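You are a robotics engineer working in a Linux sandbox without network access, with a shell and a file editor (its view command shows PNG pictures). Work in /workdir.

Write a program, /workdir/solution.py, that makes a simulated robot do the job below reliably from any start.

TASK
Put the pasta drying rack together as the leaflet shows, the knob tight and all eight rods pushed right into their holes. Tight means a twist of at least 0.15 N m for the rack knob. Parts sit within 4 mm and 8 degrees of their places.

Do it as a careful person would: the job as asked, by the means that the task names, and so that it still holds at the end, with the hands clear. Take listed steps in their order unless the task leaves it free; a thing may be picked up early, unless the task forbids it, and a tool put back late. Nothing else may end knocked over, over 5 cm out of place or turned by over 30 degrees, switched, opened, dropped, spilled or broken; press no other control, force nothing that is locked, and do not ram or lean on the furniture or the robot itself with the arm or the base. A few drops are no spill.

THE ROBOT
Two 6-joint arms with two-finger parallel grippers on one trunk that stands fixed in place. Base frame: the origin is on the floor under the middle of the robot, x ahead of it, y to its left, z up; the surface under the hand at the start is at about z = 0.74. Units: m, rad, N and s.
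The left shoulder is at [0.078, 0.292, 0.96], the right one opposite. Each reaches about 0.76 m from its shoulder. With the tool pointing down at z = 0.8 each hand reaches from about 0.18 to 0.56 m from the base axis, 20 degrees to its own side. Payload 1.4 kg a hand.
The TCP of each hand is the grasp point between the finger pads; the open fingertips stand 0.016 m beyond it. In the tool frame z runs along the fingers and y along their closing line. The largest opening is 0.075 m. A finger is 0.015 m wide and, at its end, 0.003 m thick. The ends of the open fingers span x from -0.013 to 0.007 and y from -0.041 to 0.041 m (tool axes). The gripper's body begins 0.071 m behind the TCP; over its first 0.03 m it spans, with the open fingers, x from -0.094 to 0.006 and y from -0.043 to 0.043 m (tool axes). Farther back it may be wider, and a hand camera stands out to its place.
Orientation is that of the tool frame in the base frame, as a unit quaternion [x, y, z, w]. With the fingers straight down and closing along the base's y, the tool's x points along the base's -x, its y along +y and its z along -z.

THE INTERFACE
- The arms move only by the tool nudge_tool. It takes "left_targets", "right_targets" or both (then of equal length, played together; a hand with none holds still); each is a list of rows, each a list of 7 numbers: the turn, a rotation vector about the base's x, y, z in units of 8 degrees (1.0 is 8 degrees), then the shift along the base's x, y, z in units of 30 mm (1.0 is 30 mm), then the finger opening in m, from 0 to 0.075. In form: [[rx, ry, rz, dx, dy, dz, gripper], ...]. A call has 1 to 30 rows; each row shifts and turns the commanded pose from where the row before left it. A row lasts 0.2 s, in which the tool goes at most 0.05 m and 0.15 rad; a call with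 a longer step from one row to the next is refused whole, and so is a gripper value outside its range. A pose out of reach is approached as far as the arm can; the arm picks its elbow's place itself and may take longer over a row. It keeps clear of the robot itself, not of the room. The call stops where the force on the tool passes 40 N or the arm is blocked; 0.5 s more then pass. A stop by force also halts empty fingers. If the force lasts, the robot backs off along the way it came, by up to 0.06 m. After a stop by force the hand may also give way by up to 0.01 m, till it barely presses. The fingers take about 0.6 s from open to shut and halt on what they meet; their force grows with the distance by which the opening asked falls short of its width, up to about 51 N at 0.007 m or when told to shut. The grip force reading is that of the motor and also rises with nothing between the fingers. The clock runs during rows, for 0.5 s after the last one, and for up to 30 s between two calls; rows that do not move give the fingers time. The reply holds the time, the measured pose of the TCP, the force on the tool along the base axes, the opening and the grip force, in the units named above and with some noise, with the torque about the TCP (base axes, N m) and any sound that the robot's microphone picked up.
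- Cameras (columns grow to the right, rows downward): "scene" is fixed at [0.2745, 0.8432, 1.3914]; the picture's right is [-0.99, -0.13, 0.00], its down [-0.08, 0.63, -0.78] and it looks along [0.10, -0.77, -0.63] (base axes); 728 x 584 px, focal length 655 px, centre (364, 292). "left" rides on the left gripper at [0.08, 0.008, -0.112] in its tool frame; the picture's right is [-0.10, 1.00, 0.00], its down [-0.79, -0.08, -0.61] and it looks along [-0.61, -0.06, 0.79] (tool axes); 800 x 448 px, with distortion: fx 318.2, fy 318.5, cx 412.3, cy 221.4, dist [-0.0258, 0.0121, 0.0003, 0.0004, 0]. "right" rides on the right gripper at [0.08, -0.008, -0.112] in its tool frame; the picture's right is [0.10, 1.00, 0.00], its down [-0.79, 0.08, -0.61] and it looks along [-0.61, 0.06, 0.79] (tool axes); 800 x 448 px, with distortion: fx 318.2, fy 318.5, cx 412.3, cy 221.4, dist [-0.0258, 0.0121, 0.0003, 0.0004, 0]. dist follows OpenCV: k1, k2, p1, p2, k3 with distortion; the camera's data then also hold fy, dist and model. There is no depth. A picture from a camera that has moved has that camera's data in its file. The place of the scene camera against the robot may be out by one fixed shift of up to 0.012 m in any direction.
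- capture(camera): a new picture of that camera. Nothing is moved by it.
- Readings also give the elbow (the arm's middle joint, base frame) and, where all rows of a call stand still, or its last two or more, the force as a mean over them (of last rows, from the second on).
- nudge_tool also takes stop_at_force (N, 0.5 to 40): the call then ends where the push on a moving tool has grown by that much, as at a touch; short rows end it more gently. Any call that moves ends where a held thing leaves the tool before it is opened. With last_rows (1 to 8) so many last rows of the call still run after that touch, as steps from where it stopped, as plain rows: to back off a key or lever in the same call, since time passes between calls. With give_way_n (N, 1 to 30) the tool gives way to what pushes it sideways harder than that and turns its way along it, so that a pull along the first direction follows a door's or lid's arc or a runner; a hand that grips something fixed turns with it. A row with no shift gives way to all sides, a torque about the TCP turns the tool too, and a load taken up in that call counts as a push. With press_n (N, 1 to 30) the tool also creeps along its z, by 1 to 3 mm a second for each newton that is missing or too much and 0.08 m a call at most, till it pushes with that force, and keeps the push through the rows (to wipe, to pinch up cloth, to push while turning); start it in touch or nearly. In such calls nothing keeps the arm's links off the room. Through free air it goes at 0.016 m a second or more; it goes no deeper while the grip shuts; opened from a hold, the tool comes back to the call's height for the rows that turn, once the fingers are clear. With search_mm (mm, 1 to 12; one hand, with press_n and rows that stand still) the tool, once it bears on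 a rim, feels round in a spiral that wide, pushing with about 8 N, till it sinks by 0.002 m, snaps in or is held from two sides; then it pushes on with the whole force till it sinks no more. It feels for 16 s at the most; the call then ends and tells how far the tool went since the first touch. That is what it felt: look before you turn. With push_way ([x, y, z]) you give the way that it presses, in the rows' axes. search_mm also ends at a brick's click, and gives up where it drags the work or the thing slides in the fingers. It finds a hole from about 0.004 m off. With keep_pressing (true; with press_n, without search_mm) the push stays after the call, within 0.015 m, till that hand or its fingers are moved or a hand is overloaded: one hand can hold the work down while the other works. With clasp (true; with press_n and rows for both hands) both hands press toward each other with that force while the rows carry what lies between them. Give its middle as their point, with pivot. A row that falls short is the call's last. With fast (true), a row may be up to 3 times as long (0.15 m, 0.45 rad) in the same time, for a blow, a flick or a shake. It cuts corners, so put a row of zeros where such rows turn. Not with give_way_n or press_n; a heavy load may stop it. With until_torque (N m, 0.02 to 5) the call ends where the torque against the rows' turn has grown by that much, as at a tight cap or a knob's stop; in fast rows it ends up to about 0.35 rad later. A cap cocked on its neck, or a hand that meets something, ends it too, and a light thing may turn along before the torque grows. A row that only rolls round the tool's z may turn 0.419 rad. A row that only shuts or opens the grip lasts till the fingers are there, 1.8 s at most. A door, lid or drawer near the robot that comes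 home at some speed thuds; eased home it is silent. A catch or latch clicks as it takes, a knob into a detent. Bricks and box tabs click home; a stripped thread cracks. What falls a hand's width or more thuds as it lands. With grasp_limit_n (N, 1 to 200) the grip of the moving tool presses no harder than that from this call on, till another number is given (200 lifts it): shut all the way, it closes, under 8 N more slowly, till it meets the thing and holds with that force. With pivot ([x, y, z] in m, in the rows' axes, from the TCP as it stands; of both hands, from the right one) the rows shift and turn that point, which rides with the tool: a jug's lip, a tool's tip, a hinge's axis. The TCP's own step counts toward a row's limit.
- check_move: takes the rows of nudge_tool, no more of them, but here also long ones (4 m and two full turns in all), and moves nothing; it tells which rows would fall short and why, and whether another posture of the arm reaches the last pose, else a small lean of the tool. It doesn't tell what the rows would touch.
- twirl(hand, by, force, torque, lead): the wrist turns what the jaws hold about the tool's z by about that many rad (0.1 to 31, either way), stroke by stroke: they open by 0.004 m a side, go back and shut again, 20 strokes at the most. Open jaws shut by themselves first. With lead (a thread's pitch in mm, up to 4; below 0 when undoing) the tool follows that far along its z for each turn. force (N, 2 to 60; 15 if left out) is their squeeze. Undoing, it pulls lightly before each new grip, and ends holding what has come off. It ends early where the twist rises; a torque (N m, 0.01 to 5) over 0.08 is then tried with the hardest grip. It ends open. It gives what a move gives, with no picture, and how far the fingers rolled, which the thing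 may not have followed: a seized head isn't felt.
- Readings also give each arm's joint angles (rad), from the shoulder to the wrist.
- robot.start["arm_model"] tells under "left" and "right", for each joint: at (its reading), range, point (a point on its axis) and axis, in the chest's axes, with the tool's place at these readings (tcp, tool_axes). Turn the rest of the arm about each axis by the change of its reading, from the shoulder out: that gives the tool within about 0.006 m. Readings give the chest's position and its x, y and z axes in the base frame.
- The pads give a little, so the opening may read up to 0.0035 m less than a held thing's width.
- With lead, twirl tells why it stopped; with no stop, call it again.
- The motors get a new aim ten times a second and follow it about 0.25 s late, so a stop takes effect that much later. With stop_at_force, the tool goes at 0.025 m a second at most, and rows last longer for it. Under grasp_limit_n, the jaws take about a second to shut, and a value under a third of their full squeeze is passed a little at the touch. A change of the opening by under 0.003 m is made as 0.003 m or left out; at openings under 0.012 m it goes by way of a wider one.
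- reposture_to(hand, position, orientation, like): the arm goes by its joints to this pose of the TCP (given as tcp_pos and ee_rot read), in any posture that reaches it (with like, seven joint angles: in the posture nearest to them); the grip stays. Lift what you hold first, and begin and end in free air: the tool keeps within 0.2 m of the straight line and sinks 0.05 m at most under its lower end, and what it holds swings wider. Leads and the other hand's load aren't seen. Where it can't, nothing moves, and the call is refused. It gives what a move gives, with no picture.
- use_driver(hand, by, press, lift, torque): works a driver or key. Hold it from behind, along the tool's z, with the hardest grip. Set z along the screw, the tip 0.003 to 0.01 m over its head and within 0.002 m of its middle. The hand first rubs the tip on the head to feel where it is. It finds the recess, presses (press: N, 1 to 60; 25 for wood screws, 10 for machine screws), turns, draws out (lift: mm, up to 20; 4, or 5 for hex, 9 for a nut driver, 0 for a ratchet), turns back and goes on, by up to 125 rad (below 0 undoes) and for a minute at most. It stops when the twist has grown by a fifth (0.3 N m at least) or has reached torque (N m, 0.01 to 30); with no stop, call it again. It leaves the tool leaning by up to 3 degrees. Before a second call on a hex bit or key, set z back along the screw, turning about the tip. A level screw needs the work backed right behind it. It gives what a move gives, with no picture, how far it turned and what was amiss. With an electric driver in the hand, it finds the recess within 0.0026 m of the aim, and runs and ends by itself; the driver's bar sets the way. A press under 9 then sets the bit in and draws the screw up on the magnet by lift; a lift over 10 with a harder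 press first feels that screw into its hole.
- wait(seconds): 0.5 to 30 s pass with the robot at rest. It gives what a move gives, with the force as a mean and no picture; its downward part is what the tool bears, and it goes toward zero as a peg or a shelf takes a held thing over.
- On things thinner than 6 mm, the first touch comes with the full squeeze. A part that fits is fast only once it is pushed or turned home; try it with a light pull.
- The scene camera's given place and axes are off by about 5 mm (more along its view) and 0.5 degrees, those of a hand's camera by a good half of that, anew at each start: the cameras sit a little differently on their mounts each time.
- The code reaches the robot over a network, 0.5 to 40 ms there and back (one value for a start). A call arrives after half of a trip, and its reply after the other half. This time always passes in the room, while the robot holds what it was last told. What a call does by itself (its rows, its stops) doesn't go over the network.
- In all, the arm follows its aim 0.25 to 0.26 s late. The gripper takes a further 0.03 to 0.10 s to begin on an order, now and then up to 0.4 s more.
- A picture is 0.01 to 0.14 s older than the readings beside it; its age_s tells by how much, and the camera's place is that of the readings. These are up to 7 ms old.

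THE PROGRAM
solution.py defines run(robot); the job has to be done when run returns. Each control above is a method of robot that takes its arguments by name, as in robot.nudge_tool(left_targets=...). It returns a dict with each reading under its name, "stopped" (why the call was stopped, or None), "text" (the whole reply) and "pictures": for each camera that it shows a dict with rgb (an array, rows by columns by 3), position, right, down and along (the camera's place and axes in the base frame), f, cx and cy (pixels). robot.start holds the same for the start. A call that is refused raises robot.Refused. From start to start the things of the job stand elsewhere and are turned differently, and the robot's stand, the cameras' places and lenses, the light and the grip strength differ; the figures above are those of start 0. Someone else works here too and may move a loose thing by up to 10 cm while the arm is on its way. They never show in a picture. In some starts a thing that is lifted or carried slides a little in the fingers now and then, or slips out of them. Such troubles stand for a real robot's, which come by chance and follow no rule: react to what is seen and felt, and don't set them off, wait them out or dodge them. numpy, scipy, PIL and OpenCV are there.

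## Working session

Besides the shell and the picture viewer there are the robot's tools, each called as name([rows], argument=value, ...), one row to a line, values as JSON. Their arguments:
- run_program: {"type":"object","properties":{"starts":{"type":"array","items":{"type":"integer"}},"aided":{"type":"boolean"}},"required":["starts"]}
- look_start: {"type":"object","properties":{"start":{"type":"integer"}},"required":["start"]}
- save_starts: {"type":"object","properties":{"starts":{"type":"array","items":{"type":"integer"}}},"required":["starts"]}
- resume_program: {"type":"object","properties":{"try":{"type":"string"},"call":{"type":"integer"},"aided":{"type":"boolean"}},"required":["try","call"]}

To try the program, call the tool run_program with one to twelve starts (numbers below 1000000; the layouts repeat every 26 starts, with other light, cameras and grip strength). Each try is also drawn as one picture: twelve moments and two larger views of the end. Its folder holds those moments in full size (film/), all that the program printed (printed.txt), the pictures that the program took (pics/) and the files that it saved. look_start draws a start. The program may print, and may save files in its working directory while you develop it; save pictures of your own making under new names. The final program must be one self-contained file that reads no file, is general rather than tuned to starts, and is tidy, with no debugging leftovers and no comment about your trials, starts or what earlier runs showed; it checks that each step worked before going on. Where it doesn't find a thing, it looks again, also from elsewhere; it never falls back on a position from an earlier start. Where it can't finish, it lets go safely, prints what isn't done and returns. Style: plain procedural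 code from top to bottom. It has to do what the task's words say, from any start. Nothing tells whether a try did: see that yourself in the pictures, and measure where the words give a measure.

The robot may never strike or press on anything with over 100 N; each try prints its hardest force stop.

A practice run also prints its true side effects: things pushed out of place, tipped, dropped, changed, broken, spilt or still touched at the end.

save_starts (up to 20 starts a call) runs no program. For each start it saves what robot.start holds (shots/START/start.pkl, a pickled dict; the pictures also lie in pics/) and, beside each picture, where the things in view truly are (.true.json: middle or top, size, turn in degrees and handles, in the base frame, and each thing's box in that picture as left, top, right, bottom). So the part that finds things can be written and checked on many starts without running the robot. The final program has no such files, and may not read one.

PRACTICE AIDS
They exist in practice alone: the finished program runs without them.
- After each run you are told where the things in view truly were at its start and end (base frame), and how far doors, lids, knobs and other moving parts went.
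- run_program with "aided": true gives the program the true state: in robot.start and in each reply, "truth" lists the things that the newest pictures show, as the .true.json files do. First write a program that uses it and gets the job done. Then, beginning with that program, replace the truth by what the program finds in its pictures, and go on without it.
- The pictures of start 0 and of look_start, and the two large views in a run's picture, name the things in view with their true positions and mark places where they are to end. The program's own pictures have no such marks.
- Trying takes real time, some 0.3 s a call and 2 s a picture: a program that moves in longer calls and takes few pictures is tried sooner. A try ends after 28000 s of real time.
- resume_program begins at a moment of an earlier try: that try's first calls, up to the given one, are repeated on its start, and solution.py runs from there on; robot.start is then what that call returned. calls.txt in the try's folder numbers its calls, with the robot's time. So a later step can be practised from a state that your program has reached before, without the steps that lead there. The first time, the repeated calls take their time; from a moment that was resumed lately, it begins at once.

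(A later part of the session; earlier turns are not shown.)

```bash
cd /workdir/src; cat motion.py looking.py
```

```text
# ---------------------------------------------------------------- moving soft, rubbing joints

FRICTION = np.array([4.0, 11.0, 7.5, 5.5, 6.0, 4.7]) * 1e-3
JOINT_STEP = np.array([0.12, 0.14, 0.16, 0.14, 0.15, 0.2])
LEVER = np.array([0.55, 0.6, 0.45, 0.3, 0.2, 0.15])
MASS = {LOWER: 0.14, UPPER: 0.14, POST: 0.08, RED: 0.05, GREEN: 0.05, SPACER: 0.015, KNOB: 0.015}
OPEN = 0.075


class Setback(Exception):
    """A step did not go as planned."""


def read_joints(reply, hand):
    """The joint readings, sharpened with the more finely given place of the TCP."""
    q = np.delete(np.array(reply[hand + "_joint angles"], float), 2)
    J = jacobian(hand, q)[:3]
    return q + J.T @ np.linalg.solve(J @ J.T + 0.06 * np.eye(3), reply[hand + "_tcp_pos"] - forward(hand, q)[:3, 3])


def begin(robot):
    start = robot.start
    WORLD.update({"robot": robot, "P": np.zeros((SIZE, SIZE)), "table tint": {}, "scores": {}, "rests": [], "leaflet": None,
                  "chance": np.random.default_rng(1)})
    THINGS.clear()
    for hand in SIDE:
        q = read_joints(start, hand)
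        ARMS[hand] = {"q": q, "aim": forward(hand, q), "errors": ARM_ERRORS.copy(), "way": np.zeros(6), "load": np.zeros(6), "push": np.zeros(6),
                      "friction": FRICTION.copy(), "droop": np.zeros(6),
                      "lag doubt": np.diag(np.concatenate([0.25 * FRICTION, np.full(6, 0.002), np.full(6, 0.004)]) ** 2),
                      "width": start[hand + "_grip_width"], "opening": OPEN,
                      "mount": inv(forward(hand, q)) @ stated_pose(start["pictures"][hand])}
        WORLD["P"][SLOT[hand], SLOT[hand]] = arm_doubt(hand)
    put("scene", stated_pose(start["pictures"]["scene"]), [0.008] * 3 + [0.008] * 3)


def ask(control, **arguments):
    """Calls one of the robot's controls and takes in the readings of its reply."""
    reply = getattr(WORLD["robot"], control)(**arguments)
    for hand in SIDE:
        note_joints(hand, read_joints(reply, hand))
        ARMS[hand]["width"] = reply[hand + "_grip_width"]
    return reply


def carried(hand):
    return [name for name in THINGS if carrier(name) == hand]


def load_torque(hand, q, push):
    """The torque on the joints from what the hand carries, and from its push on the world: a force and a moment at the TCP."""
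    torque = -jacobian(hand, q).T @ push
    for name in carried(hand):
        if THINGS[name]["parent"] == hand:
            torque -= 9.81 * MASS.get(name, 0.007) * jacobian(hand, q, THINGS[name]["T"][:3, 3])[2]
    return torque


def play(aims, **options):
    """Sends each hand's commanded poses, a row each; returns the last reply."""
    count = max(len(poses) for poses in aims.values())
    rows = {}
    for hand, poses in aims.items():
        poses = [ARMS[hand]["aim"]] + poses + poses[-1:] * (count - len(poses))
        rows[hand] = [np.roll(step_between(A, B), 3) / np.repeat([np.radians(8), 0.03], 3) for A, B in zip(poses, poses[1:])]
    pieces = [int(max(max(np.linalg.norm(r[i][:3]) / 1.07, np.linalg.norm(r[i][3:]) / 1.66) for r in rows.values())) + 1 for i in range(count)]
    rows = {hand: [[*map(float, row / n), ARMS[hand]["opening"]] for row, n in zip(rows[hand], pieces) for _ in range(n)] for hand in rows}
    for first in range(0, sum(pieces), 30):
        reply = ask("nudge_tool", **{hand + "_targets": rows[hand][first:first + 30] for hand in rows}, **options)
        if "out of reach" in reply["text"]:
            reply["stopped"] = reply["stopped"] or "an arm fell short"
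        if reply["stopped"]:
            for hand in aims:
                lose_aim(hand)
            return reply
    for hand in aims:
        ARMS[hand]["aim"] = aims[hand][-1]
    return reply


def lose_aim(hand):
    """After the robot has set the commanded pose by itself, it is taken to lie where the tool is."""
    ARMS[hand]["aim"] = forward(hand, ARMS[hand]["q"])
    ARMS[hand]["lag doubt"][12:, 12:] += np.diag([0.015] * 3 + [0.03] * 3) ** 2


def joint_lag(hand):
    """How far each joint is commanded beyond where it is."""
    arm = ARMS[hand]
    return np.linalg.solve(jacobian(hand, true_joints(hand)), step_between(forward(hand, arm["q"]), arm["aim"]))


def leading_aims(hand, Q, push):
    """Commanded poses that lead the wanted joint angles by droop, load and friction, while the push changes to a new one.

    Also gives how each joint is last pulled."""
    arm, last = ARMS[hand], true_joints(hand)
    pull = np.clip((joint_lag(hand) - arm["droop"] + load_torque(hand, last, arm["push"]) / STIFFNESS) / arm["friction"], -1, 1)
    aims = []
    for q, reading, wrench in zip(Q, readings_for(hand, Q), np.linspace(arm["push"], push, len(Q) + 1)[1:]):
        pull = np.clip(pull + (q - last) / 0.001, -1, 1)
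        lead = arm["droop"] + arm["friction"] * pull - load_torque(hand, q, wrench) / STIFFNESS
        aims.append(displaced(forward(hand, reading), jacobian(hand, q) @ lead))
        last = q
    return aims, pull


def learn_lag(hand, pull, steps):
    """Refines the joints' friction and droop, and the commanded pose itself, from where a move through free air has ended."""
    arm = ARMS[hand]
    way, P = np.abs(steps).sum(0), arm["lag doubt"]
    keep = np.repeat([1, np.exp(-way.sum()), 1], 6)
    fresh = np.concatenate([0.1 * FRICTION * min(way.sum(), 1), np.sqrt(1 - keep[6:12] ** 2) * [2, 3, 4, 4, 2, 2] * 1e-3, np.full(6, 1e-4)])
    P = P * np.outer(keep, keep) + np.diag(fresh ** 2)
    guess = keep * np.concatenate([arm["friction"], arm["droop"], np.zeros(6)])
    used = (np.abs(pull) == 1) & (way > 0.0015)
    H = np.hstack([np.diag(pull), np.eye(6), np.linalg.inv(jacobian(hand, true_joints(hand)))])[used]
    noise = 0.0013 + 0.04 * np.abs(steps[-2:]).max()
    gain = np.linalg.solve(H @ P @ H.T + noise ** 2 * np.eye(len(H)), H @ P).T
    guess = guess + gain @ ((joint_lag(hand) + arm["load"] / STIFFNESS)[used] - H @ guess)
    arm.update({"friction": np.clip(guess[:6], 0.4 * FRICTION, 2.2 * FRICTION), "droop": guess[6:12],
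                "aim": displaced(arm["aim"], -guess[12:]), "lag doubt": P - gain @ H @ P})


def follow(paths, free=True, pushes=None):
    """Leads each hand along rows of joint angles, at whose end it pushes as given."""
    starts = {hand: true_joints(hand) for hand in paths}
    pushes = pushes or dict.fromkeys(paths, np.zeros(6))
    led = {hand: leading_aims(hand, Q, pushes[hand]) for hand, Q in paths.items()}
    reply = play({hand: aims for hand, (aims, _) in led.items()})
    for hand, Q in paths.items():
        ARMS[hand].update(push=pushes[hand], load=load_torque(hand, ARMS[hand]["q"], pushes[hand]))
        if free and not reply["stopped"]:
            learn_lag(hand, led[hand][1], np.diff([starts[hand], *Q], axis=0))
    if reply["stopped"]:
        raise Setback("a move was stopped: %s" % reply["stopped"])
    return reply


def timed(hand, Q, pace=1.0):
    """Rows along a line of joint angles that start and end gently, and over which the joints' errors change slowly."""
    poses = [forward(hand, q) for q in Q]
    steps = np.array([step_between(A, B) for A, B in zip(poses, poses[1:])])
    effort = np.max([np.linalg.norm(steps[:, :3], axis=1) / 0.04, np.linalg.norm(steps[:, 3:], axis=1) / 0.125,
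                     np.abs(np.diff(Q, axis=0) / JOINT_STEP).max(1)], 0) / pace
    effort = np.maximum(effort, np.abs(np.diff(Q - readings_for(hand, Q), axis=0)).max(1) / 0.014) + 1e-6
    along = np.concatenate([[0], np.cumsum(effort)])
    count = int(np.ceil(along[-1] + 1.4))
    steps = np.minimum(1, np.minimum(0.45 * np.arange(1, count + 1), 0.28 * np.arange(count, 0, -1)))
    return np.column_stack([np.interp(np.cumsum(steps) / steps.sum() * along[-1], along, column) for column in np.transpose(Q)])


def between(A, B, count):
    """Poses on the straight way from A to B, with both ends."""
    return [displaced(A, f * step_between(A, B)) for f in np.linspace(0, 1, count + 1)]


def reached(hand, poses):
    """The joint angles for a list of tool poses."""
    solved = [joints_for(hand, T) for T in poses]
    if min(room for _, room in solved) < 0.012:
        raise Setback("a pose lies out of the %s arm's reach" % hand)
    return [q for q, _ in solved]


def straight_rows(hand, T, pace):
    A = tool_pose(hand)
    count = int(np.linalg.norm(step_between(A, T) / np.repeat([0.012, 0.08], 3))) + 1
    return timed(hand, [true_joints(hand)] + reached(hand, between(A, T, count)[1:]), pace)


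def go_straight(hand, T, pace=0.5, free=True):
    return follow({hand: straight_rows(hand, T, pace)}, free)


def fine_step(hand, T, point, weights):
    """The joint step that best brings the tool to T, seeing that every joint that moves lands a little off.

    The point is in the tool frame; the weights turn its miss, and that of the tool's turn, into shares of what is allowed."""
    miss = weights @ step_between(tool_pose(hand) @ pose(point), T @ pose(point))
    J = weights @ jacobian(hand, true_joints(hand), point)
    best = (miss @ miss, np.zeros(6))
    for used in list(product((False, True), repeat=6))[1:]:
        K, step = J[:, list(used)], np.zeros(6)
        step[list(used)] = np.linalg.solve(K.T @ K + 50 * np.eye(K.shape[1]), K.T @ miss)
        cost = np.sum((J @ step - miss) ** 2) + 0.0012 ** 2 * np.sum(K ** 2)
        if cost < best[0] and np.abs(step[list(used)]).min() > 0.002:
            best = (cost, step)
    return np.linalg.norm(miss), best[1]


def allowing(across, along, angle, way=UP):
    """Weights for a miss across and along a way, and for a miss in the turn."""
    return block_diag((np.eye(3) - np.outer(way, way)) / across + np.outer(way, way) / along, np.eye(3) / angle)


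def settle(aims, tries=4):
    """Corrects each hand until it is at its aim (pose, point, weights); returns the worst miss as a share of what is allowed."""
    for attempt in range(tries + 1):
        steps = {hand: fine_step(hand, *aim) for hand, aim in aims.items()}
        paths = {hand: timed(hand, true_joints(hand) + [0 * step, step], 0.5) if miss > 12 else [true_joints(hand) + step]
                 for hand, (miss, step) in steps.items() if miss > 1 and step.any()}
        if not paths or attempt == tries:
            return max(miss for miss, _ in steps.values())
        follow(paths)


def grip(hand, opening, **options):
    """Opens or shuts the fingers where they are."""
    ARMS[hand]["opening"] = float(np.clip(opening, 0, OPEN))
    return play({hand: [ARMS[hand]["aim"]]}, **options)


# ---------------------------------------------------------------- keeping clear of things

HAND_BALLS = FINGER_BALLS + len(PALM)


def rest_boxes(rest):
    return [(rest @ pose([0, 0, 0.003]), np.array([0.06, 0.09, 0.003]))] + [
        (rest @ pose([x, 0, 0.01]), np.array([0.005, 0.09, 0.01])) for x in (-0.046, 0.046)]


def fixture_boxes():
    leaflet = [] if WORLD["leaflet"] is None else [(WORLD["leaflet"], np.array([0.055, 0.23, 0.16]))]
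    return leaflet + [box for rest in WORLD["rests"] for box in rest_boxes(rest)]


def surroundings(hand, skip=(), other=()):
    """What an arm has to keep clear of: boxes, and the balls of the other arm, as it is and at further rows of joint angles.

    With other False, that arm is left out."""
    boxes = [box for name in THINGS if name in SHAPES and name not in skip and (carrier(name) or "") != hand for box in part_boxes(name)]
    if other is False:
        return boxes + fixture_boxes(), np.zeros((0, 3)), np.zeros(0)
    centres, radii = arm_balls(OTHER[hand], [true_joints(OTHER[hand])] + list(other), ARMS[OTHER[hand]]["width"])
    return boxes + fixture_boxes(), centres.reshape(-1, 3), np.tile(radii, len(centres))


def balls_of(name, T):
    return np.column_stack([apply(T, SHAPES[name]["balls"][:, :3]), SHAPES[name]["balls"][:, 3]])


def load_balls(hand):
    return np.vstack([np.zeros((0, 4))] + [balls_of(name, inv(tool_pose(hand)) @ where(name)) for name in carried(hand)])


def gaps(hand, Q, width, around, extra=np.zeros((0, 4))):
    """For each row of joint angles, the least gap between the arm with its load and all around it.

    The arm's bulk has to keep farther off than the fingers, and the other arm farther still."""
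    boxes, others, other_radii = around
    centres, radii = arm_balls(hand, np.asarray(Q), width, extra)
    radii = radii + np.where((np.arange(len(radii)) >= FINGER_BALLS) & (radii > 0.0185), 0.005, 0)
    low, high = centres.min((0, 1)) - 0.1, centres.max((0, 1)) + 0.1
    near = [(T, half) for T, half in boxes if np.linalg.norm(T[:3, 3] - np.clip(T[:3, 3], low, high)) < np.linalg.norm(half)]
    gap = np.minimum(box_distance(centres, near), centres[..., 2] - TABLE) - radii
    front = HAND_BALLS + len(extra) + 3
    gap = np.minimum(gap.min(1), (box_distance(centres[:, :front], TRUNK_BOXES) - radii[:front]).min(1))
    if len(others):
        apart = cdist(centres.reshape(-1, 3), others) - other_radii
        gap = np.minimum(gap, (apart.min(1).reshape(len(centres), -1) - radii).min(1) - 0.012)
    return gap


def joint_line(vias):
    pieces = [np.linspace(a, b, int(np.abs(b - a) @ LEVER / 0.03) + 2)[1:] for a, b in zip(vias, vias[1:])]
    return np.vstack([vias[0]] + pieces)


def route(hand, goal, around=None, margin=0.03):
    """A line of joint angles from where the arm is to the goal that keeps clear of everything."""
    start, chance = true_joints(hand), WORLD["chance"]
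    around, extra = around or surroundings(hand), load_balls(hand)
    width = max(ARMS[hand]["width"], ARMS[hand]["opening"])
    ends = gaps(hand, [start, goal], width, around, extra)
    low, high = np.minimum(LOW + [0.2, 0.2, 1.2, 0.2, 0.2, 0.2], np.minimum(start, goal)), np.maximum(HIGH - 0.2, np.maximum(start, goal))

    def shortfall(vias):
        Q = joint_line([start] + vias + [goal])
        tools = np.array([forward(hand, q)[:3, 3] for q in Q])
        need = np.minimum(*[end - 0.002 + 0.25 * np.linalg.norm(tools - tools[i], axis=1) for i, end in ((0, ends[0]), (-1, ends[1]))])
        lack = np.minimum(need, margin) - gaps(hand, Q, width, around, extra)
        return 60 * max(lack.max(), 0) + 0.1 * np.abs(np.diff(Q, axis=0)).max(1).sum(), lack.max(), vias

    def raised(q, up, back):
        T = forward(hand, q)
        T = shifted(T, up * UP - back * unit((T[:3, 3] - arm_base(hand)) * [1, 1, 0]))
        return np.clip(solve_arm(hand, T)[0], low, high)

    best = shortfall([])
    for attempt in range(260):
        if best[1] <= 0 and (not best[2] or attempt >= 10) or best[1] < 0.3 * margin and attempt >= 100:
            break
        if attempt < 10 or attempt % 3 == 0 or not best[2]:
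            up, back = chance.uniform(0, 0.04 + 0.03 * min(attempt, 8), 2), chance.uniform(-0.02, 0.03 * min(attempt, 8), 2)
            f = chance.uniform(0, 0.4)
            vias = [raised(start + f * (goal - start), up[0], back[0]), raised(goal + f * (start - goal), up[1], back[1])]
        else:
            vias = [np.clip(q + chance.normal(0, chance.choice([0.06, 0.15, 0.4]), 6) * chance.integers(0, 2, 6), low, high) for q in best[2]]
        best = min(best, shortfall(vias), key=lambda b: b[0])
    if best[1] > 0.7 * margin:
        raise Setback("the %s arm finds no clear way" % hand)
    return joint_line([start] + best[2] + [goal])


def travel(hand, T, around=None):
    return follow({hand: timed(hand, route(hand, reached(hand, [T])[0], around))})


# ---------------------------------------------------------------- looking

OVERVIEWS = [(0.30, 0.23, 1.0, -8, 4), (0.40, 0.24, 0.98, -45, 12), (0.36, 0.30, 0.96, 22, 6), (0.44, 0.14, 0.99, -25, 22),
             (0.29, 0.15, 0.95, -55, -4), (0.33, 0.40, 0.96, -15, -2)]


def picture(camera):
    return develop(WORLD["robot"].capture(camera=camera)["pictures"][camera], camera)


def known():
    return [name for name in SHAPES if name in THINGS]


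def missing():
    return [name for name in SHAPES if name not in THINGS]


def overview_pose(hand, index):
    x, y, z, heading, lean = OVERVIEWS[index % len(OVERVIEWS)]
    return pose([x, y * SIDE[hand], z], tool_axes(np.radians(heading) * SIDE[hand], np.radians(lean)))


def search_missing(pic):
    """Enters the parts that are not known yet and that this picture shows."""
    before = known()
    search(pic, [name for name in missing() if name not in RODS])
    if len(WORLD["rests"]) < 2:
        search_rests(pic)
    else:
        for rod in [name for name in missing() if name in RODS]:
            search(pic, [rod], 0.8)
    if len(known()) > len(before):
        measure(pic, [name for name in known() if name not in before])


def tell_bars_apart(pic):
    """From straight above the two bars look alike; a slanting view shows which has its notch upward."""
    if LOWER in THINGS and UPPER in THINGS:
        places, poses = {name: THINGS.pop(name) for name in (LOWER, UPPER)}, {}
        for name, other in ((LOWER, UPPER), (UPPER, LOWER)):
            scores = [try_place(pic, bar, places[name]["T"], [0.002, 0.002, 0.001, 0.005, 0.005, 0.01])[0] for bar in (name, other)]
            WORLD["bars as believed"] += (scores[0] - scores[1]) * (max(scores) > 0.7)
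            poses[other] = places[name]["T"]
        THINGS.update(places)
        if WORLD["bars as believed"] < 0:
            WORLD["bars as believed"] *= -1
            for name, T in poses.items():
                enter(name, T)


def survey():
    """Finds all parts, and learns how the arms and cameras truly stand."""
    WORLD["bars as believed"] = 0.0
    pic = develop(WORLD["robot"].start["pictures"]["scene"], "scene")
    leaflets = [find_leaflet(pic)]
    WORLD["leaflet"] = leaflets[0][1]
    search_missing(pic)
    for index in range(len(OVERVIEWS)):
        for hand in SIDE:
            if index > 2:
                travel(OTHER[hand], overview_pose(OTHER[hand], 0))
            travel(hand, overview_pose(hand, index))
            pic = picture(hand)
            aim_camera(pic, known())
            scores = measure(pic, known())
            if sum(score > 0.75 for score in scores.values()) >= 2:
                search_missing(pic)
                tell_bars_apart(pic)
        pic = picture("scene")
        measure(pic, known())
        search_missing(pic)
        if index < 2:
            leaflets.append(find_leaflet(pic))
            WORLD["leaflet"] = max(leaflets, key=lambda found: found[0])[1]
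        if index >= 1 and not missing():
            break
    corners = [apply(T, np.array(list(product((-1, 1), repeat=3))) * half)[:, :2]
               for T, half in [box for name in known() for box in part_boxes(name)] + fixture_boxes()]
    WORLD["table"] = ConvexHull(np.vstack(corners)).equations


def look(camera, names, others=3):
    """Measures the named things in a new picture, with a few near them that steady the camera's pose."""
    pic = picture(camera)
    eye = camera_state(pic)[0][:3, 3]
    rest = sorted(view_of(pic, [name for name in known() if name not in names]), key=lambda name: np.linalg.norm(where(name)[:3, 3] - eye))
    scores = measure(pic, list(names) + rest[:others])
    return pic, {name: scores.get(name, 0.0) for name in names}


def viewing_pose(hand, point, heading, lean, distance, angle):
    """The tool's pose from which its camera sees a point at a distance, so many degrees off the fingers' direction."""
    R = tool_axes(heading, np.radians(lean))
    sight = np.array([-np.sin(np.radians(angle)), 0, np.cos(np.radians(angle))])
    return pose(point - R @ (ARMS[hand]["mount"][:3, 3] + distance * sight), R)


def seen_from(hand, q, names, point):
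    """How much of the named things' edges near a point the hand's camera would see from these joint angles."""
    now, ARMS[hand]["q"] = ARMS[hand]["q"], readings_for(hand, [q])[0]
    views = view_of(dict(WORLD["robot"].start["pictures"][hand], camera=hand), names)
    ARMS[hand]["q"] = now
    return [views[name]["weight"] @ np.exp(-np.linalg.norm(apply(where(name), views[name]["X"]) - point, axis=1) / 0.08)
            if name in views else 0.0 for name in names]


def watch(hand, names, point, tilts=(25, 40, 55), coming=(), avoid=None):
    """Takes a hand to where its camera has a good view of the named things near a point.

    The other arm may yet go to the joint angles in coming; avoid is the place of a view that has been had."""
    towards = np.arctan2(*(point - arm_base(hand))[1::-1])
    around = surroundings(hand, other=coming)
    options = []
    for swing, lean, distance in product((0, 25, -25, 50, -50, 75, -75), tilts, (0.2, 0.24, 0.3, 0.38)):
        T = viewing_pose(hand, point, towards + np.radians(swing), lean, distance, 17)
        q, room = joints_for(hand, T)
        if room > 0.08:
            eye = apply(T, ARMS[hand]["mount"][:3, 3])
            repeat = 0.0 if avoid is None else 1.5 * abs(unit(eye - point) @ unit(avoid - point))
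            options.append((4 * distance + repeat + 0.25 * np.abs(q - ARMS[hand]["q"]).max(), T, q))
    options = [o for o, gap in zip(options, gaps(hand, [o[2] for o in options], OPEN, around)) if gap > 0.02] if options else []
    options = [(cost - np.log(np.add(seen_from(hand, q, names, point), 1)).sum(), T) for cost, T, q in sorted(options, key=lambda o: o[0])[:25]]
    if not options:
        raise Setback("the %s hand finds no place to look from" % hand)
    travel(hand, min(options, key=lambda o: o[0])[1])
```

```bash
cd /workdir/src; cat handling.py dev.py xlib.py
```

```text
# ---------------------------------------------------------------- taking hold of parts

WIDTH = {LOWER: 0.04, UPPER: 0.04, POST: 0.026, RED: 0.0586, GREEN: 0.0586, SPACER: 0.028, KNOB: 0.031, **dict.fromkeys(RODS, 0.01)}
SEAT = {UPPER: (LOWER, pose(R=rz(np.pi / 2))), POST: (UPPER, pose([0, 0, 0.014 - POST_SHOULDER])),
        RED: (POST, pose([0, 0, POST_COLLAR + 0.012])), SPACER: (POST, pose([0, 0, POST_COLLAR + 0.041])),
        GREEN: (POST, pose([0, 0, POST_COLLAR + 0.07], rz(np.pi / 4))), KNOB: (POST, pose([0, 0, POST_COLLAR + 0.098]))}
STROKE = {UPPER: 0.014, POST: 0.0277, RED: 0.0933, SPACER: 0.0693, GREEN: 0.0353, KNOB: 0.0113}


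def symmetries(name):
    count = {LOWER: 2, UPPER: 2, KNOB: 18}.get(name, 4)
    return [pose(R=rz(2 * np.pi * k / count)) for k in range(count)]


def backed(T, distance):
    return shifted(T, -distance * T[:3, 2])


@lru_cache(maxsize=None)
def grasps(name):
    """The tool's poses in a part's frame at which the part can be taken off the table, each with a cost."""
    if name in (LOWER, UPPER):
        spots, leans, best = [(-0.042, 0), (0.042, 0), (-0.065, 1)], range(-14, 57, 7), 21
    elif name == POST:
        spots, leans, best = [(-0.03, 0.4), (-0.012, 0.1), (0.005, 0), (0.022, 0.1)], range(-30, 41, 5), -10
    else:
        spots, leans, best = [(0, 0), (-0.015 if name in (RED, GREEN) else -0.006, 0.7)], range(-8, 61, 4), 44
    height, R = lying(name)[-1][:2]
    found = []
    for (x, cost), lean in product(spots, np.radians(leans)):
        rise = max(0.016 * np.cos(lean) + 0.006 * abs(np.sin(lean)) + 0.0035 - height, 0.003 * (name == KNOB))
        found.append((pose(R=R.T) @ pose([x, 0, rise], tool_axes(0, lean)), cost + ((np.degrees(lean) - best) / 30) ** 2))
    return found


def approach_opening(name):
    return min(OPEN, WIDTH[name] + 0.02)


def picking_line(T):
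    return [T, backed(T, 0.025), backed(T, 0.055), shifted(T, 0.035 * UP)]


def placing_line(T, stroke):
    return [T, backed(T, 0.025), backed(T, 0.05), shifted(T, 0.5 * stroke * UP), shifted(T, (stroke + 0.018) * UP)]


def reach_cost(hand, line):
    """A cost for how near to its limits a line of poses takes the arm, and the joint angles; None if out of reach."""
    Q, least = [], 1.0
    for T in line:
        q, room = joints_for(hand, T)
        if room < 0.04:
            return None
        Q.append(q)
        least = min(least, room)
    return 0.006 / least ** 2 + 0.3 * (Q[0][4] - np.pi / 2) ** 2, Q


def gap_cost(gap):
    return np.inf if gap < 0.0015 else 300 * max(0.003 - gap, 0)


def holds_at(hand, name, poses, stroke=None, choices=None):
    """The ways to hold a part that lies at one of the poses, or to lower it there by a stroke: (cost, index of the grasp, pose).

    Only the few best are given for each grasp."""
    around, found = None, []
    for index, (G, _) in enumerate(grasps(name)):
        if choices is None or index in choices:
            options = []
            for T in poses:
                if (T @ G)[2, 2] < 0.4:
                    reach = reach_cost(hand, picking_line(T @ G) if stroke is None else placing_line(T @ G, stroke))
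                    options += [(*reach, T)] if reach else []
            for cost, Q, T in sorted(options, key=lambda o: o[0])[:3]:
                around = around or surroundings(hand, skip=[name], other=False)
                own = [(T @ pose(box[:3]), box[3:]) for box in SHAPES[name]["boxes"]]
                cost += gap_cost(gaps(hand, Q, approach_opening(name), (around[0] + own,) + around[1:]).min())
                if np.isfinite(cost):
                    found.append((cost, index, T))
    return found


def plan_transfer(name, goals, stroke, hands=tuple(SIDE)):
    """The best way to take a part from where it lies to one of the goals: hand, grasp, the part's turn onto itself, goal."""
    plans, options = [], grasps(name)
    for hand in hands:
        picks = holds_at(hand, name, [where(name) @ S for S in symmetries(name)])
        places = holds_at(hand, name, goals, stroke, {index for _, index, _ in picks})
        for (cost, index, T), (more, same, goal) in product(picks, places):
            if index == same:
                swing = np.linalg.norm(turn_vector(goal[:3, :3] @ T[:3, :3].T))
                plans.append((cost + more + options[index][1] + 0.1 * swing, hand, options[index][0], inv(where(name)) @ T, goal))
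    return min(plans, key=lambda plan: plan[0]) if plans else None


def inside_table(points):
    """How far points lie within the stretch of table on which things were found."""
    return -(points[..., :2] @ WORLD["table"][:, :2].T + WORLD["table"][:, 2]).max(-1)


def foot_boxes(site):
    return [(site @ pose(R=rz(a)), SHAPES[LOWER]["boxes"][0, 3:]) for a in (0, np.pi / 2)]


def free_places(name, count):
    """Poses in which a part could be put down clear of everything, each with a cost."""
    height, R, _, _, period = lying(name)[-1]
    boxes = surroundings(None, skip=[name], other=False)[0] + (foot_boxes(WORLD["site"]) if "site" in WORLD else [])
    chance, balls = WORLD["chance"], SHAPES[name]["balls"]
    spots = chance.uniform([0.24, -0.52, TABLE + height], [0.68, 0.52, TABLE + height], (8 * count, 3))
    poses = [pose(spot, rz(chance.uniform(0, period)) @ R) for spot in spots[inside_table(spots) > 0.022]]
    gap = (box_distance(np.array([apply(T, balls[:, :3]) for T in poses]), boxes) - balls[:, 3]).min(1)
    far = [np.linalg.norm(T[:3, 3] - where(name)[:3, 3]) for T in poses]
    return sorted([(2 * d + 40 * max(0.04 - g, 0), T) for T, g, d in zip(poses, gap, far) if g > 0.018], key=lambda o: o[0])[:count]


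def best_grasps(name, found, count):
    """Of the ways to hold a part, the cost of each of the few best grasps."""
    costs = {}
    for cost, index, _ in sorted(found, key=lambda o: o[0] + grasps(name)[o[1]][1]):
        if len(costs) < count:
            costs.setdefault(index, cost + grasps(name)[index][1])
    return costs


def plan_detour(name, goals, stroke):
    """A place on the table to which a part can be taken, and from which it can be taken on to one of the goals."""
    firsts = {hand: best_grasps(name, holds_at(hand, name, [where(name) @ S for S in symmetries(name)]), 8) for hand in SIDE}
    lasts = {hand: best_grasps(name, holds_at(hand, name, goals, stroke), 8) for hand in SIDE}
    best = (np.inf, None)
    for cost, T in free_places(name, 600):
        if cost < best[0] - 0.5:
            poses = [T @ S for S in symmetries(name)]
            for grips, lowering in ((lasts, None), (firsts, 0.02)):
                if cost < best[0]:
                    cost += min([more + grips[hand][index] for hand in SIDE if grips[hand]
                                 for more, index, _ in holds_at(hand, name, poses, lowering, grips[hand])], default=np.inf)
            best = min(best, (cost, T), key=lambda b: b[0])
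    return best[1]


def relabel(name, S):
    """Turns a part's frame by one of its symmetries."""
    A, P = adjoint(inv(S)), WORLD["P"]
    THINGS[name]["T"] = THINGS[name]["T"] @ S
    P[SLOT[name], :] = A @ P[SLOT[name], :]
    P[:, SLOT[name]] = P[:, SLOT[name]] @ A.T


def stand_back(hand):
    T = pose([0.3, 0.42 * SIDE[hand], 1.0], tool_axes(0.2 * SIDE[hand], 0.25))
    if np.linalg.norm(tool_pose(hand)[:3, 3] - T[:3, 3]) > 0.03:
        travel(hand, T)


def pick(hand, name, G):
    """Takes a part by the grasp G and lifts it a little."""
    ARMS[hand]["opening"] = OPEN
    travel(hand, backed(where(name) @ G, 0.055))
    if look(hand, [name])[1][name] < 0.62:
        raise Setback("the %s is not where it was" % name)
    T = where(name) @ G
    ARMS[hand]["opening"] = approach_opening(name)
    go_straight(hand, backed(T, 0.02))
    go_straight(hand, T, 0.25)
    settle({hand: (T, np.zeros(3), allowing(0.0015, 0.0015, 0.02))}, 2)
    grip(hand, 0.0)
    if abs(ARMS[hand]["width"] - WIDTH[name] + 0.001) > 0.004:
        raise Setback("the fingers have missed the %s" % name)
    hand_over(name, hand)
    loosen(name, [0.001, 0.002, 0.001, 0.02, 0.02, 0.03], tool_pose(hand))
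    go_straight(hand, shifted(tool_pose(hand), 0.035 * UP), 0.4)


def let_go(hand, name, parent=None):
    grip(hand, approach_opening(name))
    hand_over(name, parent)
    go_straight(hand, backed(tool_pose(hand), 0.05))


# ================================================================ development only
import pickle, time, os, sys, json
np.set_printoptions(precision=2, suppress=True, linewidth=200)
DEV = {"calls": 0, "t": 0.0, "pics": 0, "log": None, "t0": time.time()}
SHORT = {LOWER: "LO", UPPER: "UP", POST: "PO", RED: "RE", SPACER: "SP", GREEN: "GR", KNOB: "KN", **{r: "r%d" % (i + 1) for i, r in enumerate(RODS)}}


def log(*a):
    if DEV["log"] is None:
        DEV["log"] = open("log.txt", "w")
    print("[%d %.0fs|%.0f]" % (DEV["calls"], DEV["t"], time.time() - DEV["t0"]), *a, file=DEV["log"], flush=True)


def show(T):
    return "%s %s" % ((T[:3, 3] * 1e3).round(1), np.degrees(turn_vector(T)).round(1))


class Counted:
    def __init__(self, robot):
        self.robot, self.start, self.Refused = robot, robot.start, robot.Refused

    def __getattr__(self, name):
        def call(**kw):
            reply = getattr(self.robot, name)(**kw)
            DEV["calls"] += 1
            DEV["t"] = reply.get("t", DEV["t"])
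            DEV["reply"] = reply
            if "truth" in reply:
                DEV["truth"] = reply["truth"]
            if reply.get("stopped"):
                log("STOPPED", name, reply["stopped"])
            extra = [l for l in reply["text"].split("\n") if not l.startswith(("t:", "left_", "right_", "chest", "left joints", "right joints"))]
            if extra and name != "capture":
                log("TEXT", name, " | ".join(extra)[:400])
            return reply
        return call


def overlay(pic, names, tag):
    im = cv2.resize(pic["rgb"], None, fx=2, fy=2, interpolation=cv2.INTER_CUBIC)
    for S in view_of(pic, names).values():
        for u, v in S["uv"]:
            cv2.circle(im, (int(round((u * 2 + .5) * 4)), int(round((v * 2 + .5) * 4))), 4, (0, 255, 255), -1, cv2.LINE_AA, 2)
    os.makedirs("ov", exist_ok=True)
    cv2.imwrite("ov/%03d_%s%s.jpg" % (DEV["calls"], pic["camera"], tag), im[..., ::-1], [cv2.IMWRITE_JPEG_QUALITY, 88])


def checkpoint(tag=""):
    os.makedirs("ck", exist_ok=True)
    start = {"pictures": {c: {k: (v if k != "rgb" else np.zeros(v.shape[:2] + (0,))) for k, v in p.items()} for c, p in WORLD["robot"].start["pictures"].items()}}
    pickle.dump((ARMS, THINGS, {k: v for k, v in WORLD.items() if k != "robot"}, start), open("ck/%03d%s.pkl" % (DEV["calls"], tag), "wb"))


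def resume(robot, path):
    arms, things, world, start = pickle.load(open(path, "rb"))
    ARMS.update(arms); THINGS.clear(); THINGS.update(things); WORLD.update(world)
    WORLD["robot"] = robot
    for h in SIDE: ARMS[h].setdefault("push", np.zeros(6))
    robot.start = start
    DEV["calls"] = int(os.path.basename(path).split("_")[0].split(".")[0])


_measure = measure
def measure(pic, names, need=0.62):
    checkpoint("_m")
    before = {n: inv(camera_state(pic)[0]) @ where(n) for n in names}
    t0 = time.time()
    scores = _measure(pic, names, need)
    C = inv(camera_state(pic)[0])
    log("measure", pic["camera"], "%.1fs" % (time.time() - t0), " ".join("%s %.2f/%.1f" % (SHORT[n], s, 1e3 * np.linalg.norm((C @ where(n) - before[n])[:3, 3])) for n, s in scores.items()))
    overlay(pic, known(), "")
    return scores


_settle = settle
def settle(aims, tries=4):
    n = DEV["calls"]
    first = [round(fine_step(h, *a)[0], 1) for h, a in aims.items()]
    miss = _settle(aims, tries)
    log("settle", list(aims), first, "-> %.1f in %d" % (miss, DEV["calls"] - n), *[((apply(a[0], a[1]) - apply(tool_pose(h), a[1])) * 1e3).round(1) for h, a in aims.items()])
    return miss


_route = route
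def route(hand, goal, around=None, margin=0.03):
    t0 = time.time()
    Q = _route(hand, goal, around, margin)
    log("route", hand, "to", (forward(hand, goal)[:3, 3] * 1e3).round(), "%.1fs" % (time.time() - t0), len(Q), "gap %.0f" % (1e3 * gaps(hand, Q, ARMS[hand]["width"], around or surroundings(hand), load_balls(hand)).min()))
    return Q
def seat_pose(name, S, height):
    parent, seat = SEAT[name]
    return where(parent) @ pose([0,0,height]) @ seat @ S

def tool_for(name, T):
    return T @ inv(THINGS[name]['T'])

def rel(name,S):
    D=inv(seat_pose(name,S,0))@where(name)
    return show(D)

def bring(name):
    goals=[seat_pose(name,S,0) for S in symmetries(name)]
    t0=time.time(); plan=plan_transfer(name,goals,STROKE[name]); log('plan',time.time()-t0,plan and (plan[0],plan[1],show(plan[2])))
    if plan is None:
        t0=time.time(); T=plan_detour(name,goals,STROKE[name]); log('detour',time.time()-t0,show(T))
        shift(name,T)
        plan=plan_transfer(name,goals,STROKE[name]); log('plan',time.time()-t0,plan and (plan[0],plan[1],show(plan[2])))
    _,hand,G,S,goal=plan
    relabel(name,S); S=inv(seat_pose(name,np.eye(4),0))@goal
    stand_back(OTHER[hand]); pick(hand,name,G)
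    look(hand,[name]); log('in hand',show(THINGS[name]['T']@G))
    travel(hand,tool_for(name,seat_pose(name,S,STROKE[name]+0.018)))
    return hand,S

def align(hand,name,S,height,tip):
    ref=[SEAT[name][0]]+([LOWER] if name==POST else [])
    def loose():
        loosen(name,[.001,.0002,.001,.003,.01,.003],tool_pose(hand))
    loose(); look(hand,[name]+ref); log('own',rel(name,S))
    point=apply(where(name),tip)
    coming=[joints_for(hand,tool_for(name,seat_pose(name,S,0)))[0]]
    watch(OTHER[hand],[name]+ref[:1],point,coming=coming,avoid=camera_state({'camera':hand})[0][:3,3])
    look(OTHER[hand],[name]+ref); log('other',rel(name,S))
    go_straight(hand,tool_for(name,seat_pose(name,S,height)),0.2); log('low',rel(name,S))
    for k in range(1):
        settle({hand:(tool_for(name,seat_pose(name,S,height)),apply(THINGS[name]['T'],tip),allowing(0.0005,0.0015,0.01))}); log('settled',rel(name,S))
        look(OTHER[hand],[name]+ref); log('other',rel(name,S))
        look(hand,[name]+ref); log('own',rel(name,S))

def lower(hand,name,S,h):
    go_straight(hand,tool_for(name,seat_pose(name,S,h)),0.1,False); log('want %.1f'%(h*1e3),rel(name,S),DEV['reply'][hand+'_wrist_force'])
    return (inv(seat_pose(name,S,h))@where(name))[2,3]

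def wobble():
    loosen(LOWER,[.002,.002,0,0,0,.01]); loosen(POST,[.0002,.0002,.0002,.012,.012,.012],pose(apply(where(POST),[0,0,-.12])))

def shift(name,goal):
    plan=plan_transfer(name,[goal@S for S in symmetries(name)],0.02); log('plan',plan and (plan[0],plan[1],show(plan[2])))
    _,hand,G,S,goal=plan
    relabel(name,S); stand_back(OTHER[hand]); pick(hand,name,G)
    travel(hand,tool_for(name,shifted(goal,0.035*UP)))
    look(hand,[name]); log('in hand',show(THINGS[name]['T']@G))
    go_straight(hand,tool_for(name,shifted(goal,-0.001*UP)),0.25,False); log('put',show(inv(goal)@where(name)))
    let_go(hand,name); loosen(name,[.002,.002,.002,.02,.02,.02]); look(hand,[name]); log('lies',show(inv(goal)@where(name))); checkpoint()

def report():
    for n in known(): log(SHORT[n], show(where(n)))
    for h in SIDE: log(h, 'off', ARMS[h]['errors'][OFFSET]*1e3, 'trim',ARMS[h]['errors'][TRIM]*1e3,'stand', ARMS[h]['errors'][STAND]*1e3, 'mount', ARMS[h]['errors'][MOUNT]*1e3, 'fr', ARMS[h]['friction']*1e3)

def upright():
    T=where(POST); S=min(symmetries(POST),key=lambda S:np.linalg.norm(turn_vector(inv(seat_pose(POST,S,0))@T)))
    put(POST,SEAT[POST][1]@S,[0]*6,UPPER); loosen(POST,[.0002,.0002,.0003,.003,.003,.015],pose(apply(where(POST),[0,0,-.12])))

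def sway(a): loosen(POST,[.0002,.0002,0,a,a,.004],pose(apply(where(POST),[0,0,-.12])))

def nearest_symmetry(name):
    return min(symmetries(name),key=lambda S:np.linalg.norm(turn_vector(inv(seat_pose(name,S,0))@where(name))))

def slide_on(hand,name,S,stops):
    def both():
        look(OTHER[hand],[name,POST]); a=rel(name,S); look(hand,[name,POST]); log('seen',a,rel(name,S))
    for h in stops:
        for attempt in range(4):
            lag=lower(hand,name,S,h)
            if lag<0.0022: break
            at=h+lag
            sway(.008); both(); sway(.008)
            go_straight(hand,tool_for(name,seat_pose(name,S,at+0.005)),0.1,False); both()
        else: return False
    return True

def felt(hand):
    a=ARMS[hand]; q=true_joints(hand)
    tau=STIFFNESS*(joint_lag(hand)-a['droop'])+load_torque(hand,q,np.zeros(6))
    return tau, np.linalg.solve(jacobian(hand,q).T,tau)

def swung(T,axis,angle,drop=0.0):
    return axis@pose([0,0,-drop],rz(angle))@inv(axis)@T

def arc_rows(hand,T0,axis,a0,a1,pace=1.0):
    n=int(abs(a1-a0)/0.08)+1
    return timed(hand,[true_joints(hand)]+reached(hand,[swung(T0,axis,a) for a in np.linspace(a0,a1,n+1)[1:]]),pace)

def hold_foot(hand):
    opts=[]
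    for name,S,lean in product((LOWER,UPPER),symmetries(LOWER),(35,45,52)):
        T=where(name)@S@pose([-0.08,0,0.004],tool_axes(0,np.radians(lean)))
        r=reach_cost(hand,picking_line(T)[:3])
        if r: opts.append((r[0],T))
    T=min(opts,key=lambda o:o[0])[1]
    ARMS[hand]['opening']=OPEN; travel(hand,backed(T,0.055)); look(hand,[LOWER,UPPER,POST]); log('foot',show(where(LOWER)))
    T=min([where(name)@S@pose([-0.08,0,0.004],tool_axes(0,np.radians(lean))) for name,S,lean in product((LOWER,UPPER),symmetries(LOWER),(35,45,52))],key=lambda A:np.linalg.norm(step_between(A,T)))
    ARMS[hand]['opening']=0.06; go_straight(hand,T,0.4); grip(hand,0); log('held',ARMS[hand]['width'])

def rod_grasp(x,lean):
    return pose(R=ry(-np.pi/2))@pose([x,0,0.002],tool_axes(0,np.radians(lean)))

def hole_pose(hub,k,depth):
    return where(hub)@pose(R=rz(k*np.pi/2))@pose([HUB_HALF-depth+ROD_HALF,0,0],rz(np.pi)@ry(np.pi/2))

def rod_off(rod,hub,k):
    H=hole_pose(hub,k,0)@pose([0,0,ROD_HALF]); D=inv(H)@where(rod)
    return np.concatenate([apply(D,[0,0,ROD_HALF])*1e3,np.degrees(D[:2,2])]).round(1)
```

```bash
cd /workdir/src; for f in x7 x9 x10 x11; do echo "#### $f"; cat $f.py; done; cat ../tmp/lib.py
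```

```text
#### x7

def run(robot):
    robot=Counted(robot)
    begin(robot)
    survey(); report(); checkpoint()
    shift(GREEN,pose([0.30,-0.38,0.752],rz(-.3)))
    shift(LOWER,pose([0.40,0.03,0.754],rz(np.radians(45))))
    name=UPPER
    hand,S=bring(name)
    align(hand,name,S,STROKE[name]+0.003,np.zeros(3)); checkpoint()
    for h in (0.008,0.0): lower(hand,name,S,h)
    let_go(hand,name,LOWER); loosen(name,[.002,.002,.002,.02,.02,.02]); loosen(LOWER,[.002,.002,0,0,0,.02]); look(hand,[name,LOWER]); log('lies',rel(name,S)); checkpoint()
    name=POST
    hand,S=bring(name)
    align(hand,name,S,STROKE[name]+0.003,np.array([0,0,-POST_END])); checkpoint()
    for h in (0.02,0.01,0.002):
        if lower(hand,name,S,h)>0.003: break
    let_go(hand,name,UPPER); loosen(name,[.001,.001,.005,.02,.02,.02],where(UPPER)); loosen(LOWER,[.002,.002,0,0,0,.02]); look(OTHER[hand],[name,UPPER,LOWER]); log('lies',rel(name,S)); checkpoint()
    report()
#### x9

def run(robot):
    robot=Counted(robot)
    resume(robot,'/workdir/runs/021_start0/ck/241_m.pkl')
    name,hand=RED,'left'
    S=nearest_symmetry(name)
    for name in (RED,SPACER,GREEN):
        head=STROKE[name]-0.0123
        if name!=RED:
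            hand,S=bring(name)
            tip=np.array([0,0,-SHAPES[name]['boxes'][0,5]])
            coming=[joints_for(hand,tool_for(name,seat_pose(name,S,0)))[0]]
            loosen(name,[.001,.0002,.001,.003,.01,.003],tool_pose(hand)); look(hand,[name,POST])
            watch(OTHER[hand],[name,POST],apply(where(POST),[0,0,POST_HEAD]),tilts=(55,70),coming=coming,avoid=camera_state({'camera':hand})[0][:3,3])
            for h in (None,head+0.008):
                if h: lower(hand,name,S,h)
                look(OTHER[hand],[name,POST]); a=rel(name,S); look(hand,[name,POST]); log('seen',a,rel(name,S))
            checkpoint()
        if not slide_on(hand,name,S,[head-0.005]+([head-0.0242+0.003,head-0.0242-0.005,head-0.0242-0.02] if name!=GREEN else [])+[0.001]): return
        checkpoint()
        let_go(hand,name,POST); wobble(); loosen(name,[.001,.001,.003,.02,.02,.02]); look(OTHER[hand],[name,POST]); log('lies',rel(name,S)); look(hand,[name,POST]); log('lies',rel(name,S)); checkpoint()
#### x10

def run(robot):
    robot=Counted(robot)
    resume(robot,'/workdir/runs/027_start0/ck/481_m.pkl')
    name,hand=KNOB,'right'
    G=pose([0,0,0.003],tool_axes(0,np.radians(48)))
    radial=np.arctan2(*(where(POST)[:3,3]-arm_base(hand))[1::-1])
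    loosen(LOWER,[.003,.003,0,0,0,.04]); look(hand,[name,GREEN,POST,RED,SPACER])
    hold_foot('left')
    put(name,SEAT[name][1],[.0002,.0002,.0003,.003,.003,0],POST); sway(.004); look(hand,[name,GREEN,POST,RED]); checkpoint()
    A=np.radians(52)
    for k in range(3):
        axis=pose(where(name)[:3,3]); T=axis@pose(R=rz(radial))@G
        now=np.arctan2(tool_pose(hand)[1,2],tool_pose(hand)[0,2])-radial
        if k: follow({hand:arc_rows(hand,T,axis,now,A)})
        else: go_straight(hand,swung(T,axis,A))
        grip(hand,0); w=ARMS[hand]['width']
        for a in np.linspace(A,-A,14)[:-1]:
            follow({hand:arc_rows(hand,T,axis,a,a-A/6.5)},False); 
            log('felt %.0f %.1f'%(np.degrees(a-A/6.5),np.degrees(np.arctan2(tool_pose(hand)[1,2],tool_pose(hand)[0,2])-radial)),w,felt(hand)[0],DEV['reply'][hand+'_moment'],felt('left')[0])
            if DEV['reply'][hand+'_moment'][2]>1.0 or 'crack' in DEV['reply']['text']: return
        grip(hand,0.046); sway(.004); loosen(LOWER,[.002,.002,0,0,0,.04]); look('left',[LOWER,UPPER,POST]); look(hand,[name,GREEN,POST,RED]); log(show(where(LOWER)),show(where(POST)))
#### x11

def run(robot):
    robot=Counted(robot)
    resume(robot,'/workdir/runs/028_start0/ck/487.pkl'); DEV['calls']=498
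    r=ask('wait',seconds=0.5); log([t for t in r['truth'] if 'knob' in t['name']] if 'truth' in r else '')
    hand='right'; lose_aim(hand); ARMS[hand]['opening']=0.046; grip(hand,0.046)
    go_straight(hand,backed(tool_pose(hand),0.03))
    grip('left',0.06); go_straight('left',backed(tool_pose('left'),0.05))
    loosen(LOWER,[.004,.004,0,0,0,.06]); sway(.004); loosen(POST,[0,0,0,0,0,.03]); look('left',[LOWER,UPPER,POST]); look(hand,[KNOB,GREEN,POST,RED,SPACER]); log(show(where(LOWER)),show(where(RED)))
    stand_back('left')
    G=pose([0,0,0.003],tool_axes(0,np.radians(48))); radial=np.arctan2(*(where(POST)[:3,3]-arm_base(hand))[1::-1])
    by=yaw_of(where(RED)[:3,:3])%(np.pi/2); axis=pose(where(KNOB)[:3,3]); T=axis@pose(R=rz(radial))@G
    go_straight(hand,backed(swung(T,axis,by/2),0.03)); go_straight(hand,swung(T,axis,by/2)); grip(hand,0)
    follow({hand:arc_rows(hand,T,axis,by/2,-by/2-0.02,0.5)},False); grip(hand,0.05); go_straight(hand,backed(tool_pose(hand),0.04))
    THINGS[LOWER]['T']=swung(where(LOWER),axis,-by); loosen(LOWER,[.004,.004,0,0,0,.04]); look(hand,[KNOB,GREEN,POST,RED,SPACER]); log(show(where(LOWER)),show(where(RED)))
    stand_back(hand); checkpoint()
    plan={}
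    for hand,rods in (('left',RODS[4:]),('right',RODS[:4])):
        k=max(range(4),key=lambda k:SIDE[hand]*hole_pose(RED,k,0)[1,3]); opts=[]
        for rod,flip,lean,s1,s2 in product(rods,(0,np.pi),(20,30,40,50),(-15,0,15),(-45,-30,-15,0,15,30,45)):
            G=rod_grasp(-0.025,lean); A=where(rod); A=pose(A[:3,3],tool_axes(np.arctan2(A[1,2],A[0,2])+flip,0)@np.diag([-1,1,-1.])@ry(np.pi/2)@rz(np.radians(s1)))
            B=hole_pose(RED,k,0.01)@pose(R=rz(np.radians(s2)))
            a,b=reach_cost(hand,picking_line(A@G)),reach_cost(hand,[B@G,B@pose([0,0,-.04])@G])
            if a and b:
                g=min(gaps(hand,a[1],0.025,surroundings(hand,skip=[rod],other=False)).min(),gaps(hand,b[1],0.01,surroundings(hand,other=False)).min())
                opts.append((a[0]+b[0]+gap_cost(g)+((lean-45)/30)**2+(s1/30)**2+(s2/90)**2,rod,A,G,s2,lean,s1,g))
        c,rod,A,G,s2,lean,s1,g=min(opts,key=lambda o:o[0]); log(hand,c,rod,lean,s1,s2,g)
        relabel(rod,inv(where(rod))@A); pick(hand,rod,G); look(hand,[rod]); log('in hand',show(THINGS[rod]['T']@G),ARMS[hand]['width'])
        plan[hand]=(rod,k,s2)
        travel(hand,tool_for(rod,hole_pose(RED,k,-0.025)@pose(R=rz(np.radians(s2)))))
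        look(hand,[rod,RED,POST,GREEN]); log('off',rod_off(rod,RED,k))
    WORLD['plan']=plan; checkpoint()
    for hand,(rod,k,s2) in plan.items():
        go_straight(hand,tool_for(rod,hole_pose(RED,k,-0.005)@pose(R=rz(np.radians(s2)))),0.2)
        look(hand,[rod,RED,POST,GREEN]); log('off',rod_off(rod,RED,k))
    look('scene',[RED,POST,GREEN]+[p[0] for p in plan.values()]); log('off',*[rod_off(rod,RED,k) for rod,k,_ in plan.values()])
    checkpoint()
import pickle,json,time,sys,types
for f in ('head','kin','shapes','vision','belief','finding','motion','looking','handling'): exec(compile(open(f'/workdir/src/{f}.py').read(),f,'exec'))
np.set_printoptions(precision=3,suppress=True,linewidth=200)
def true_pose(t):
    y=np.radians(t['yaw'])
    if t['name']=='rack post': R=rz(y)@rx(-np.pi/2)
    elif t['name']=='drying rod': R=rz(y)@ry(np.pi/2)
    else: R=rz(y)
    return pose(t['centre'],R)
def draw(pic,Ss,sc=1):
    im=cv2.resize(pic['rgb'],None,fx=sc,fy=sc,interpolation=cv2.INTER_CUBIC)
    for S in Ss:
        for i,(u,v) in enumerate(S['uv']):
            cv2.circle(im,(int(round(((u+.5)*sc-.5)*4)),int(round(((v+.5)*sc-.5)*4))),3,(0,255,255),-1,cv2.LINE_AA,2)
    return im
def save(f,im): cv2.imwrite('/workdir/tmp/'+f,im[...,::-1])
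def load_truth(s):
    st=pickle.load(open(f'/workdir/shots/{s}/start.pkl','rb'));begin(types.SimpleNamespace(start=st))
    TR={}
    for c in('scene','left','right'):
        for t in json.load(open(f'/workdir/shots/{s}/pics/000_{c}.true.json'))['things']: TR[(t['name'],tuple(t['centre']))]=t
    for t in TR.values():
        if t['name'] in SHAPES: enter(t['name'],true_pose(t))
    for side in (1,-1):
        rods=[t for t in TR.values() if t['name']=='drying rod' and t['centre'][1]*side>0]
        assert len(rods)==4
        rest=pose([*np.mean([t['centre'] for t in rods],0)[:2],TABLE],rz(np.radians(rods[0]['yaw'])))
        for rod,o in zip(RODS[4*len(WORLD['rests']):],ROD_ROW): enter(rod,rest@pose([0,o,ROD_ON_REST],ry(np.pi/2)))
        WORLD['rests'].append(rest)
    return st,TR
def load_ck(path):
    arms,things,world,start=pickle.load(open(path,'rb'))
    ARMS.update(arms);THINGS.clear();THINGS.update(things);WORLD.update(world);WORLD['robot']=types.SimpleNamespace(start=start)
def load_pic(f):
    p=json.load(open(f+'.json')); p['rgb']=cv2.imread(f+'.png')[...,::-1].copy()
    return develop(p,f.split('_')[-1])
def free_fit(p,camera,C0=None,doubt=(.006,.02)):
    """true camera pose for a picture with things fixed"""
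    saved=snapshot(); P=WORLD['P']; 
    if C0 is not None:
        M=inv(ARMS[camera]['mount'])@inv(tool_pose(camera))@C0
        e=ARMS[camera]['errors'].copy(); e[MOUNT]=np.concatenate([M[:3,3],turn_vector(M)]); ARMS[camera]['errors']=e
    pic=develop(p,camera); i=np.arange(SIZE)[SLOT[camera]][MOUNT]
    for k in range(2):
        WORLD['P']=np.zeros((SIZE,SIZE)); WORLD['P'][i,i]=np.array([doubt[0]]*3+[doubt[1]]*3)**2
        sc,_=fit_picture(pic,[n for n in THINGS if n in SHAPES and n not in RODS])
    C=camera_state(pic)[0]; restore(saved); WORLD['P']=P
    return C,sc
```

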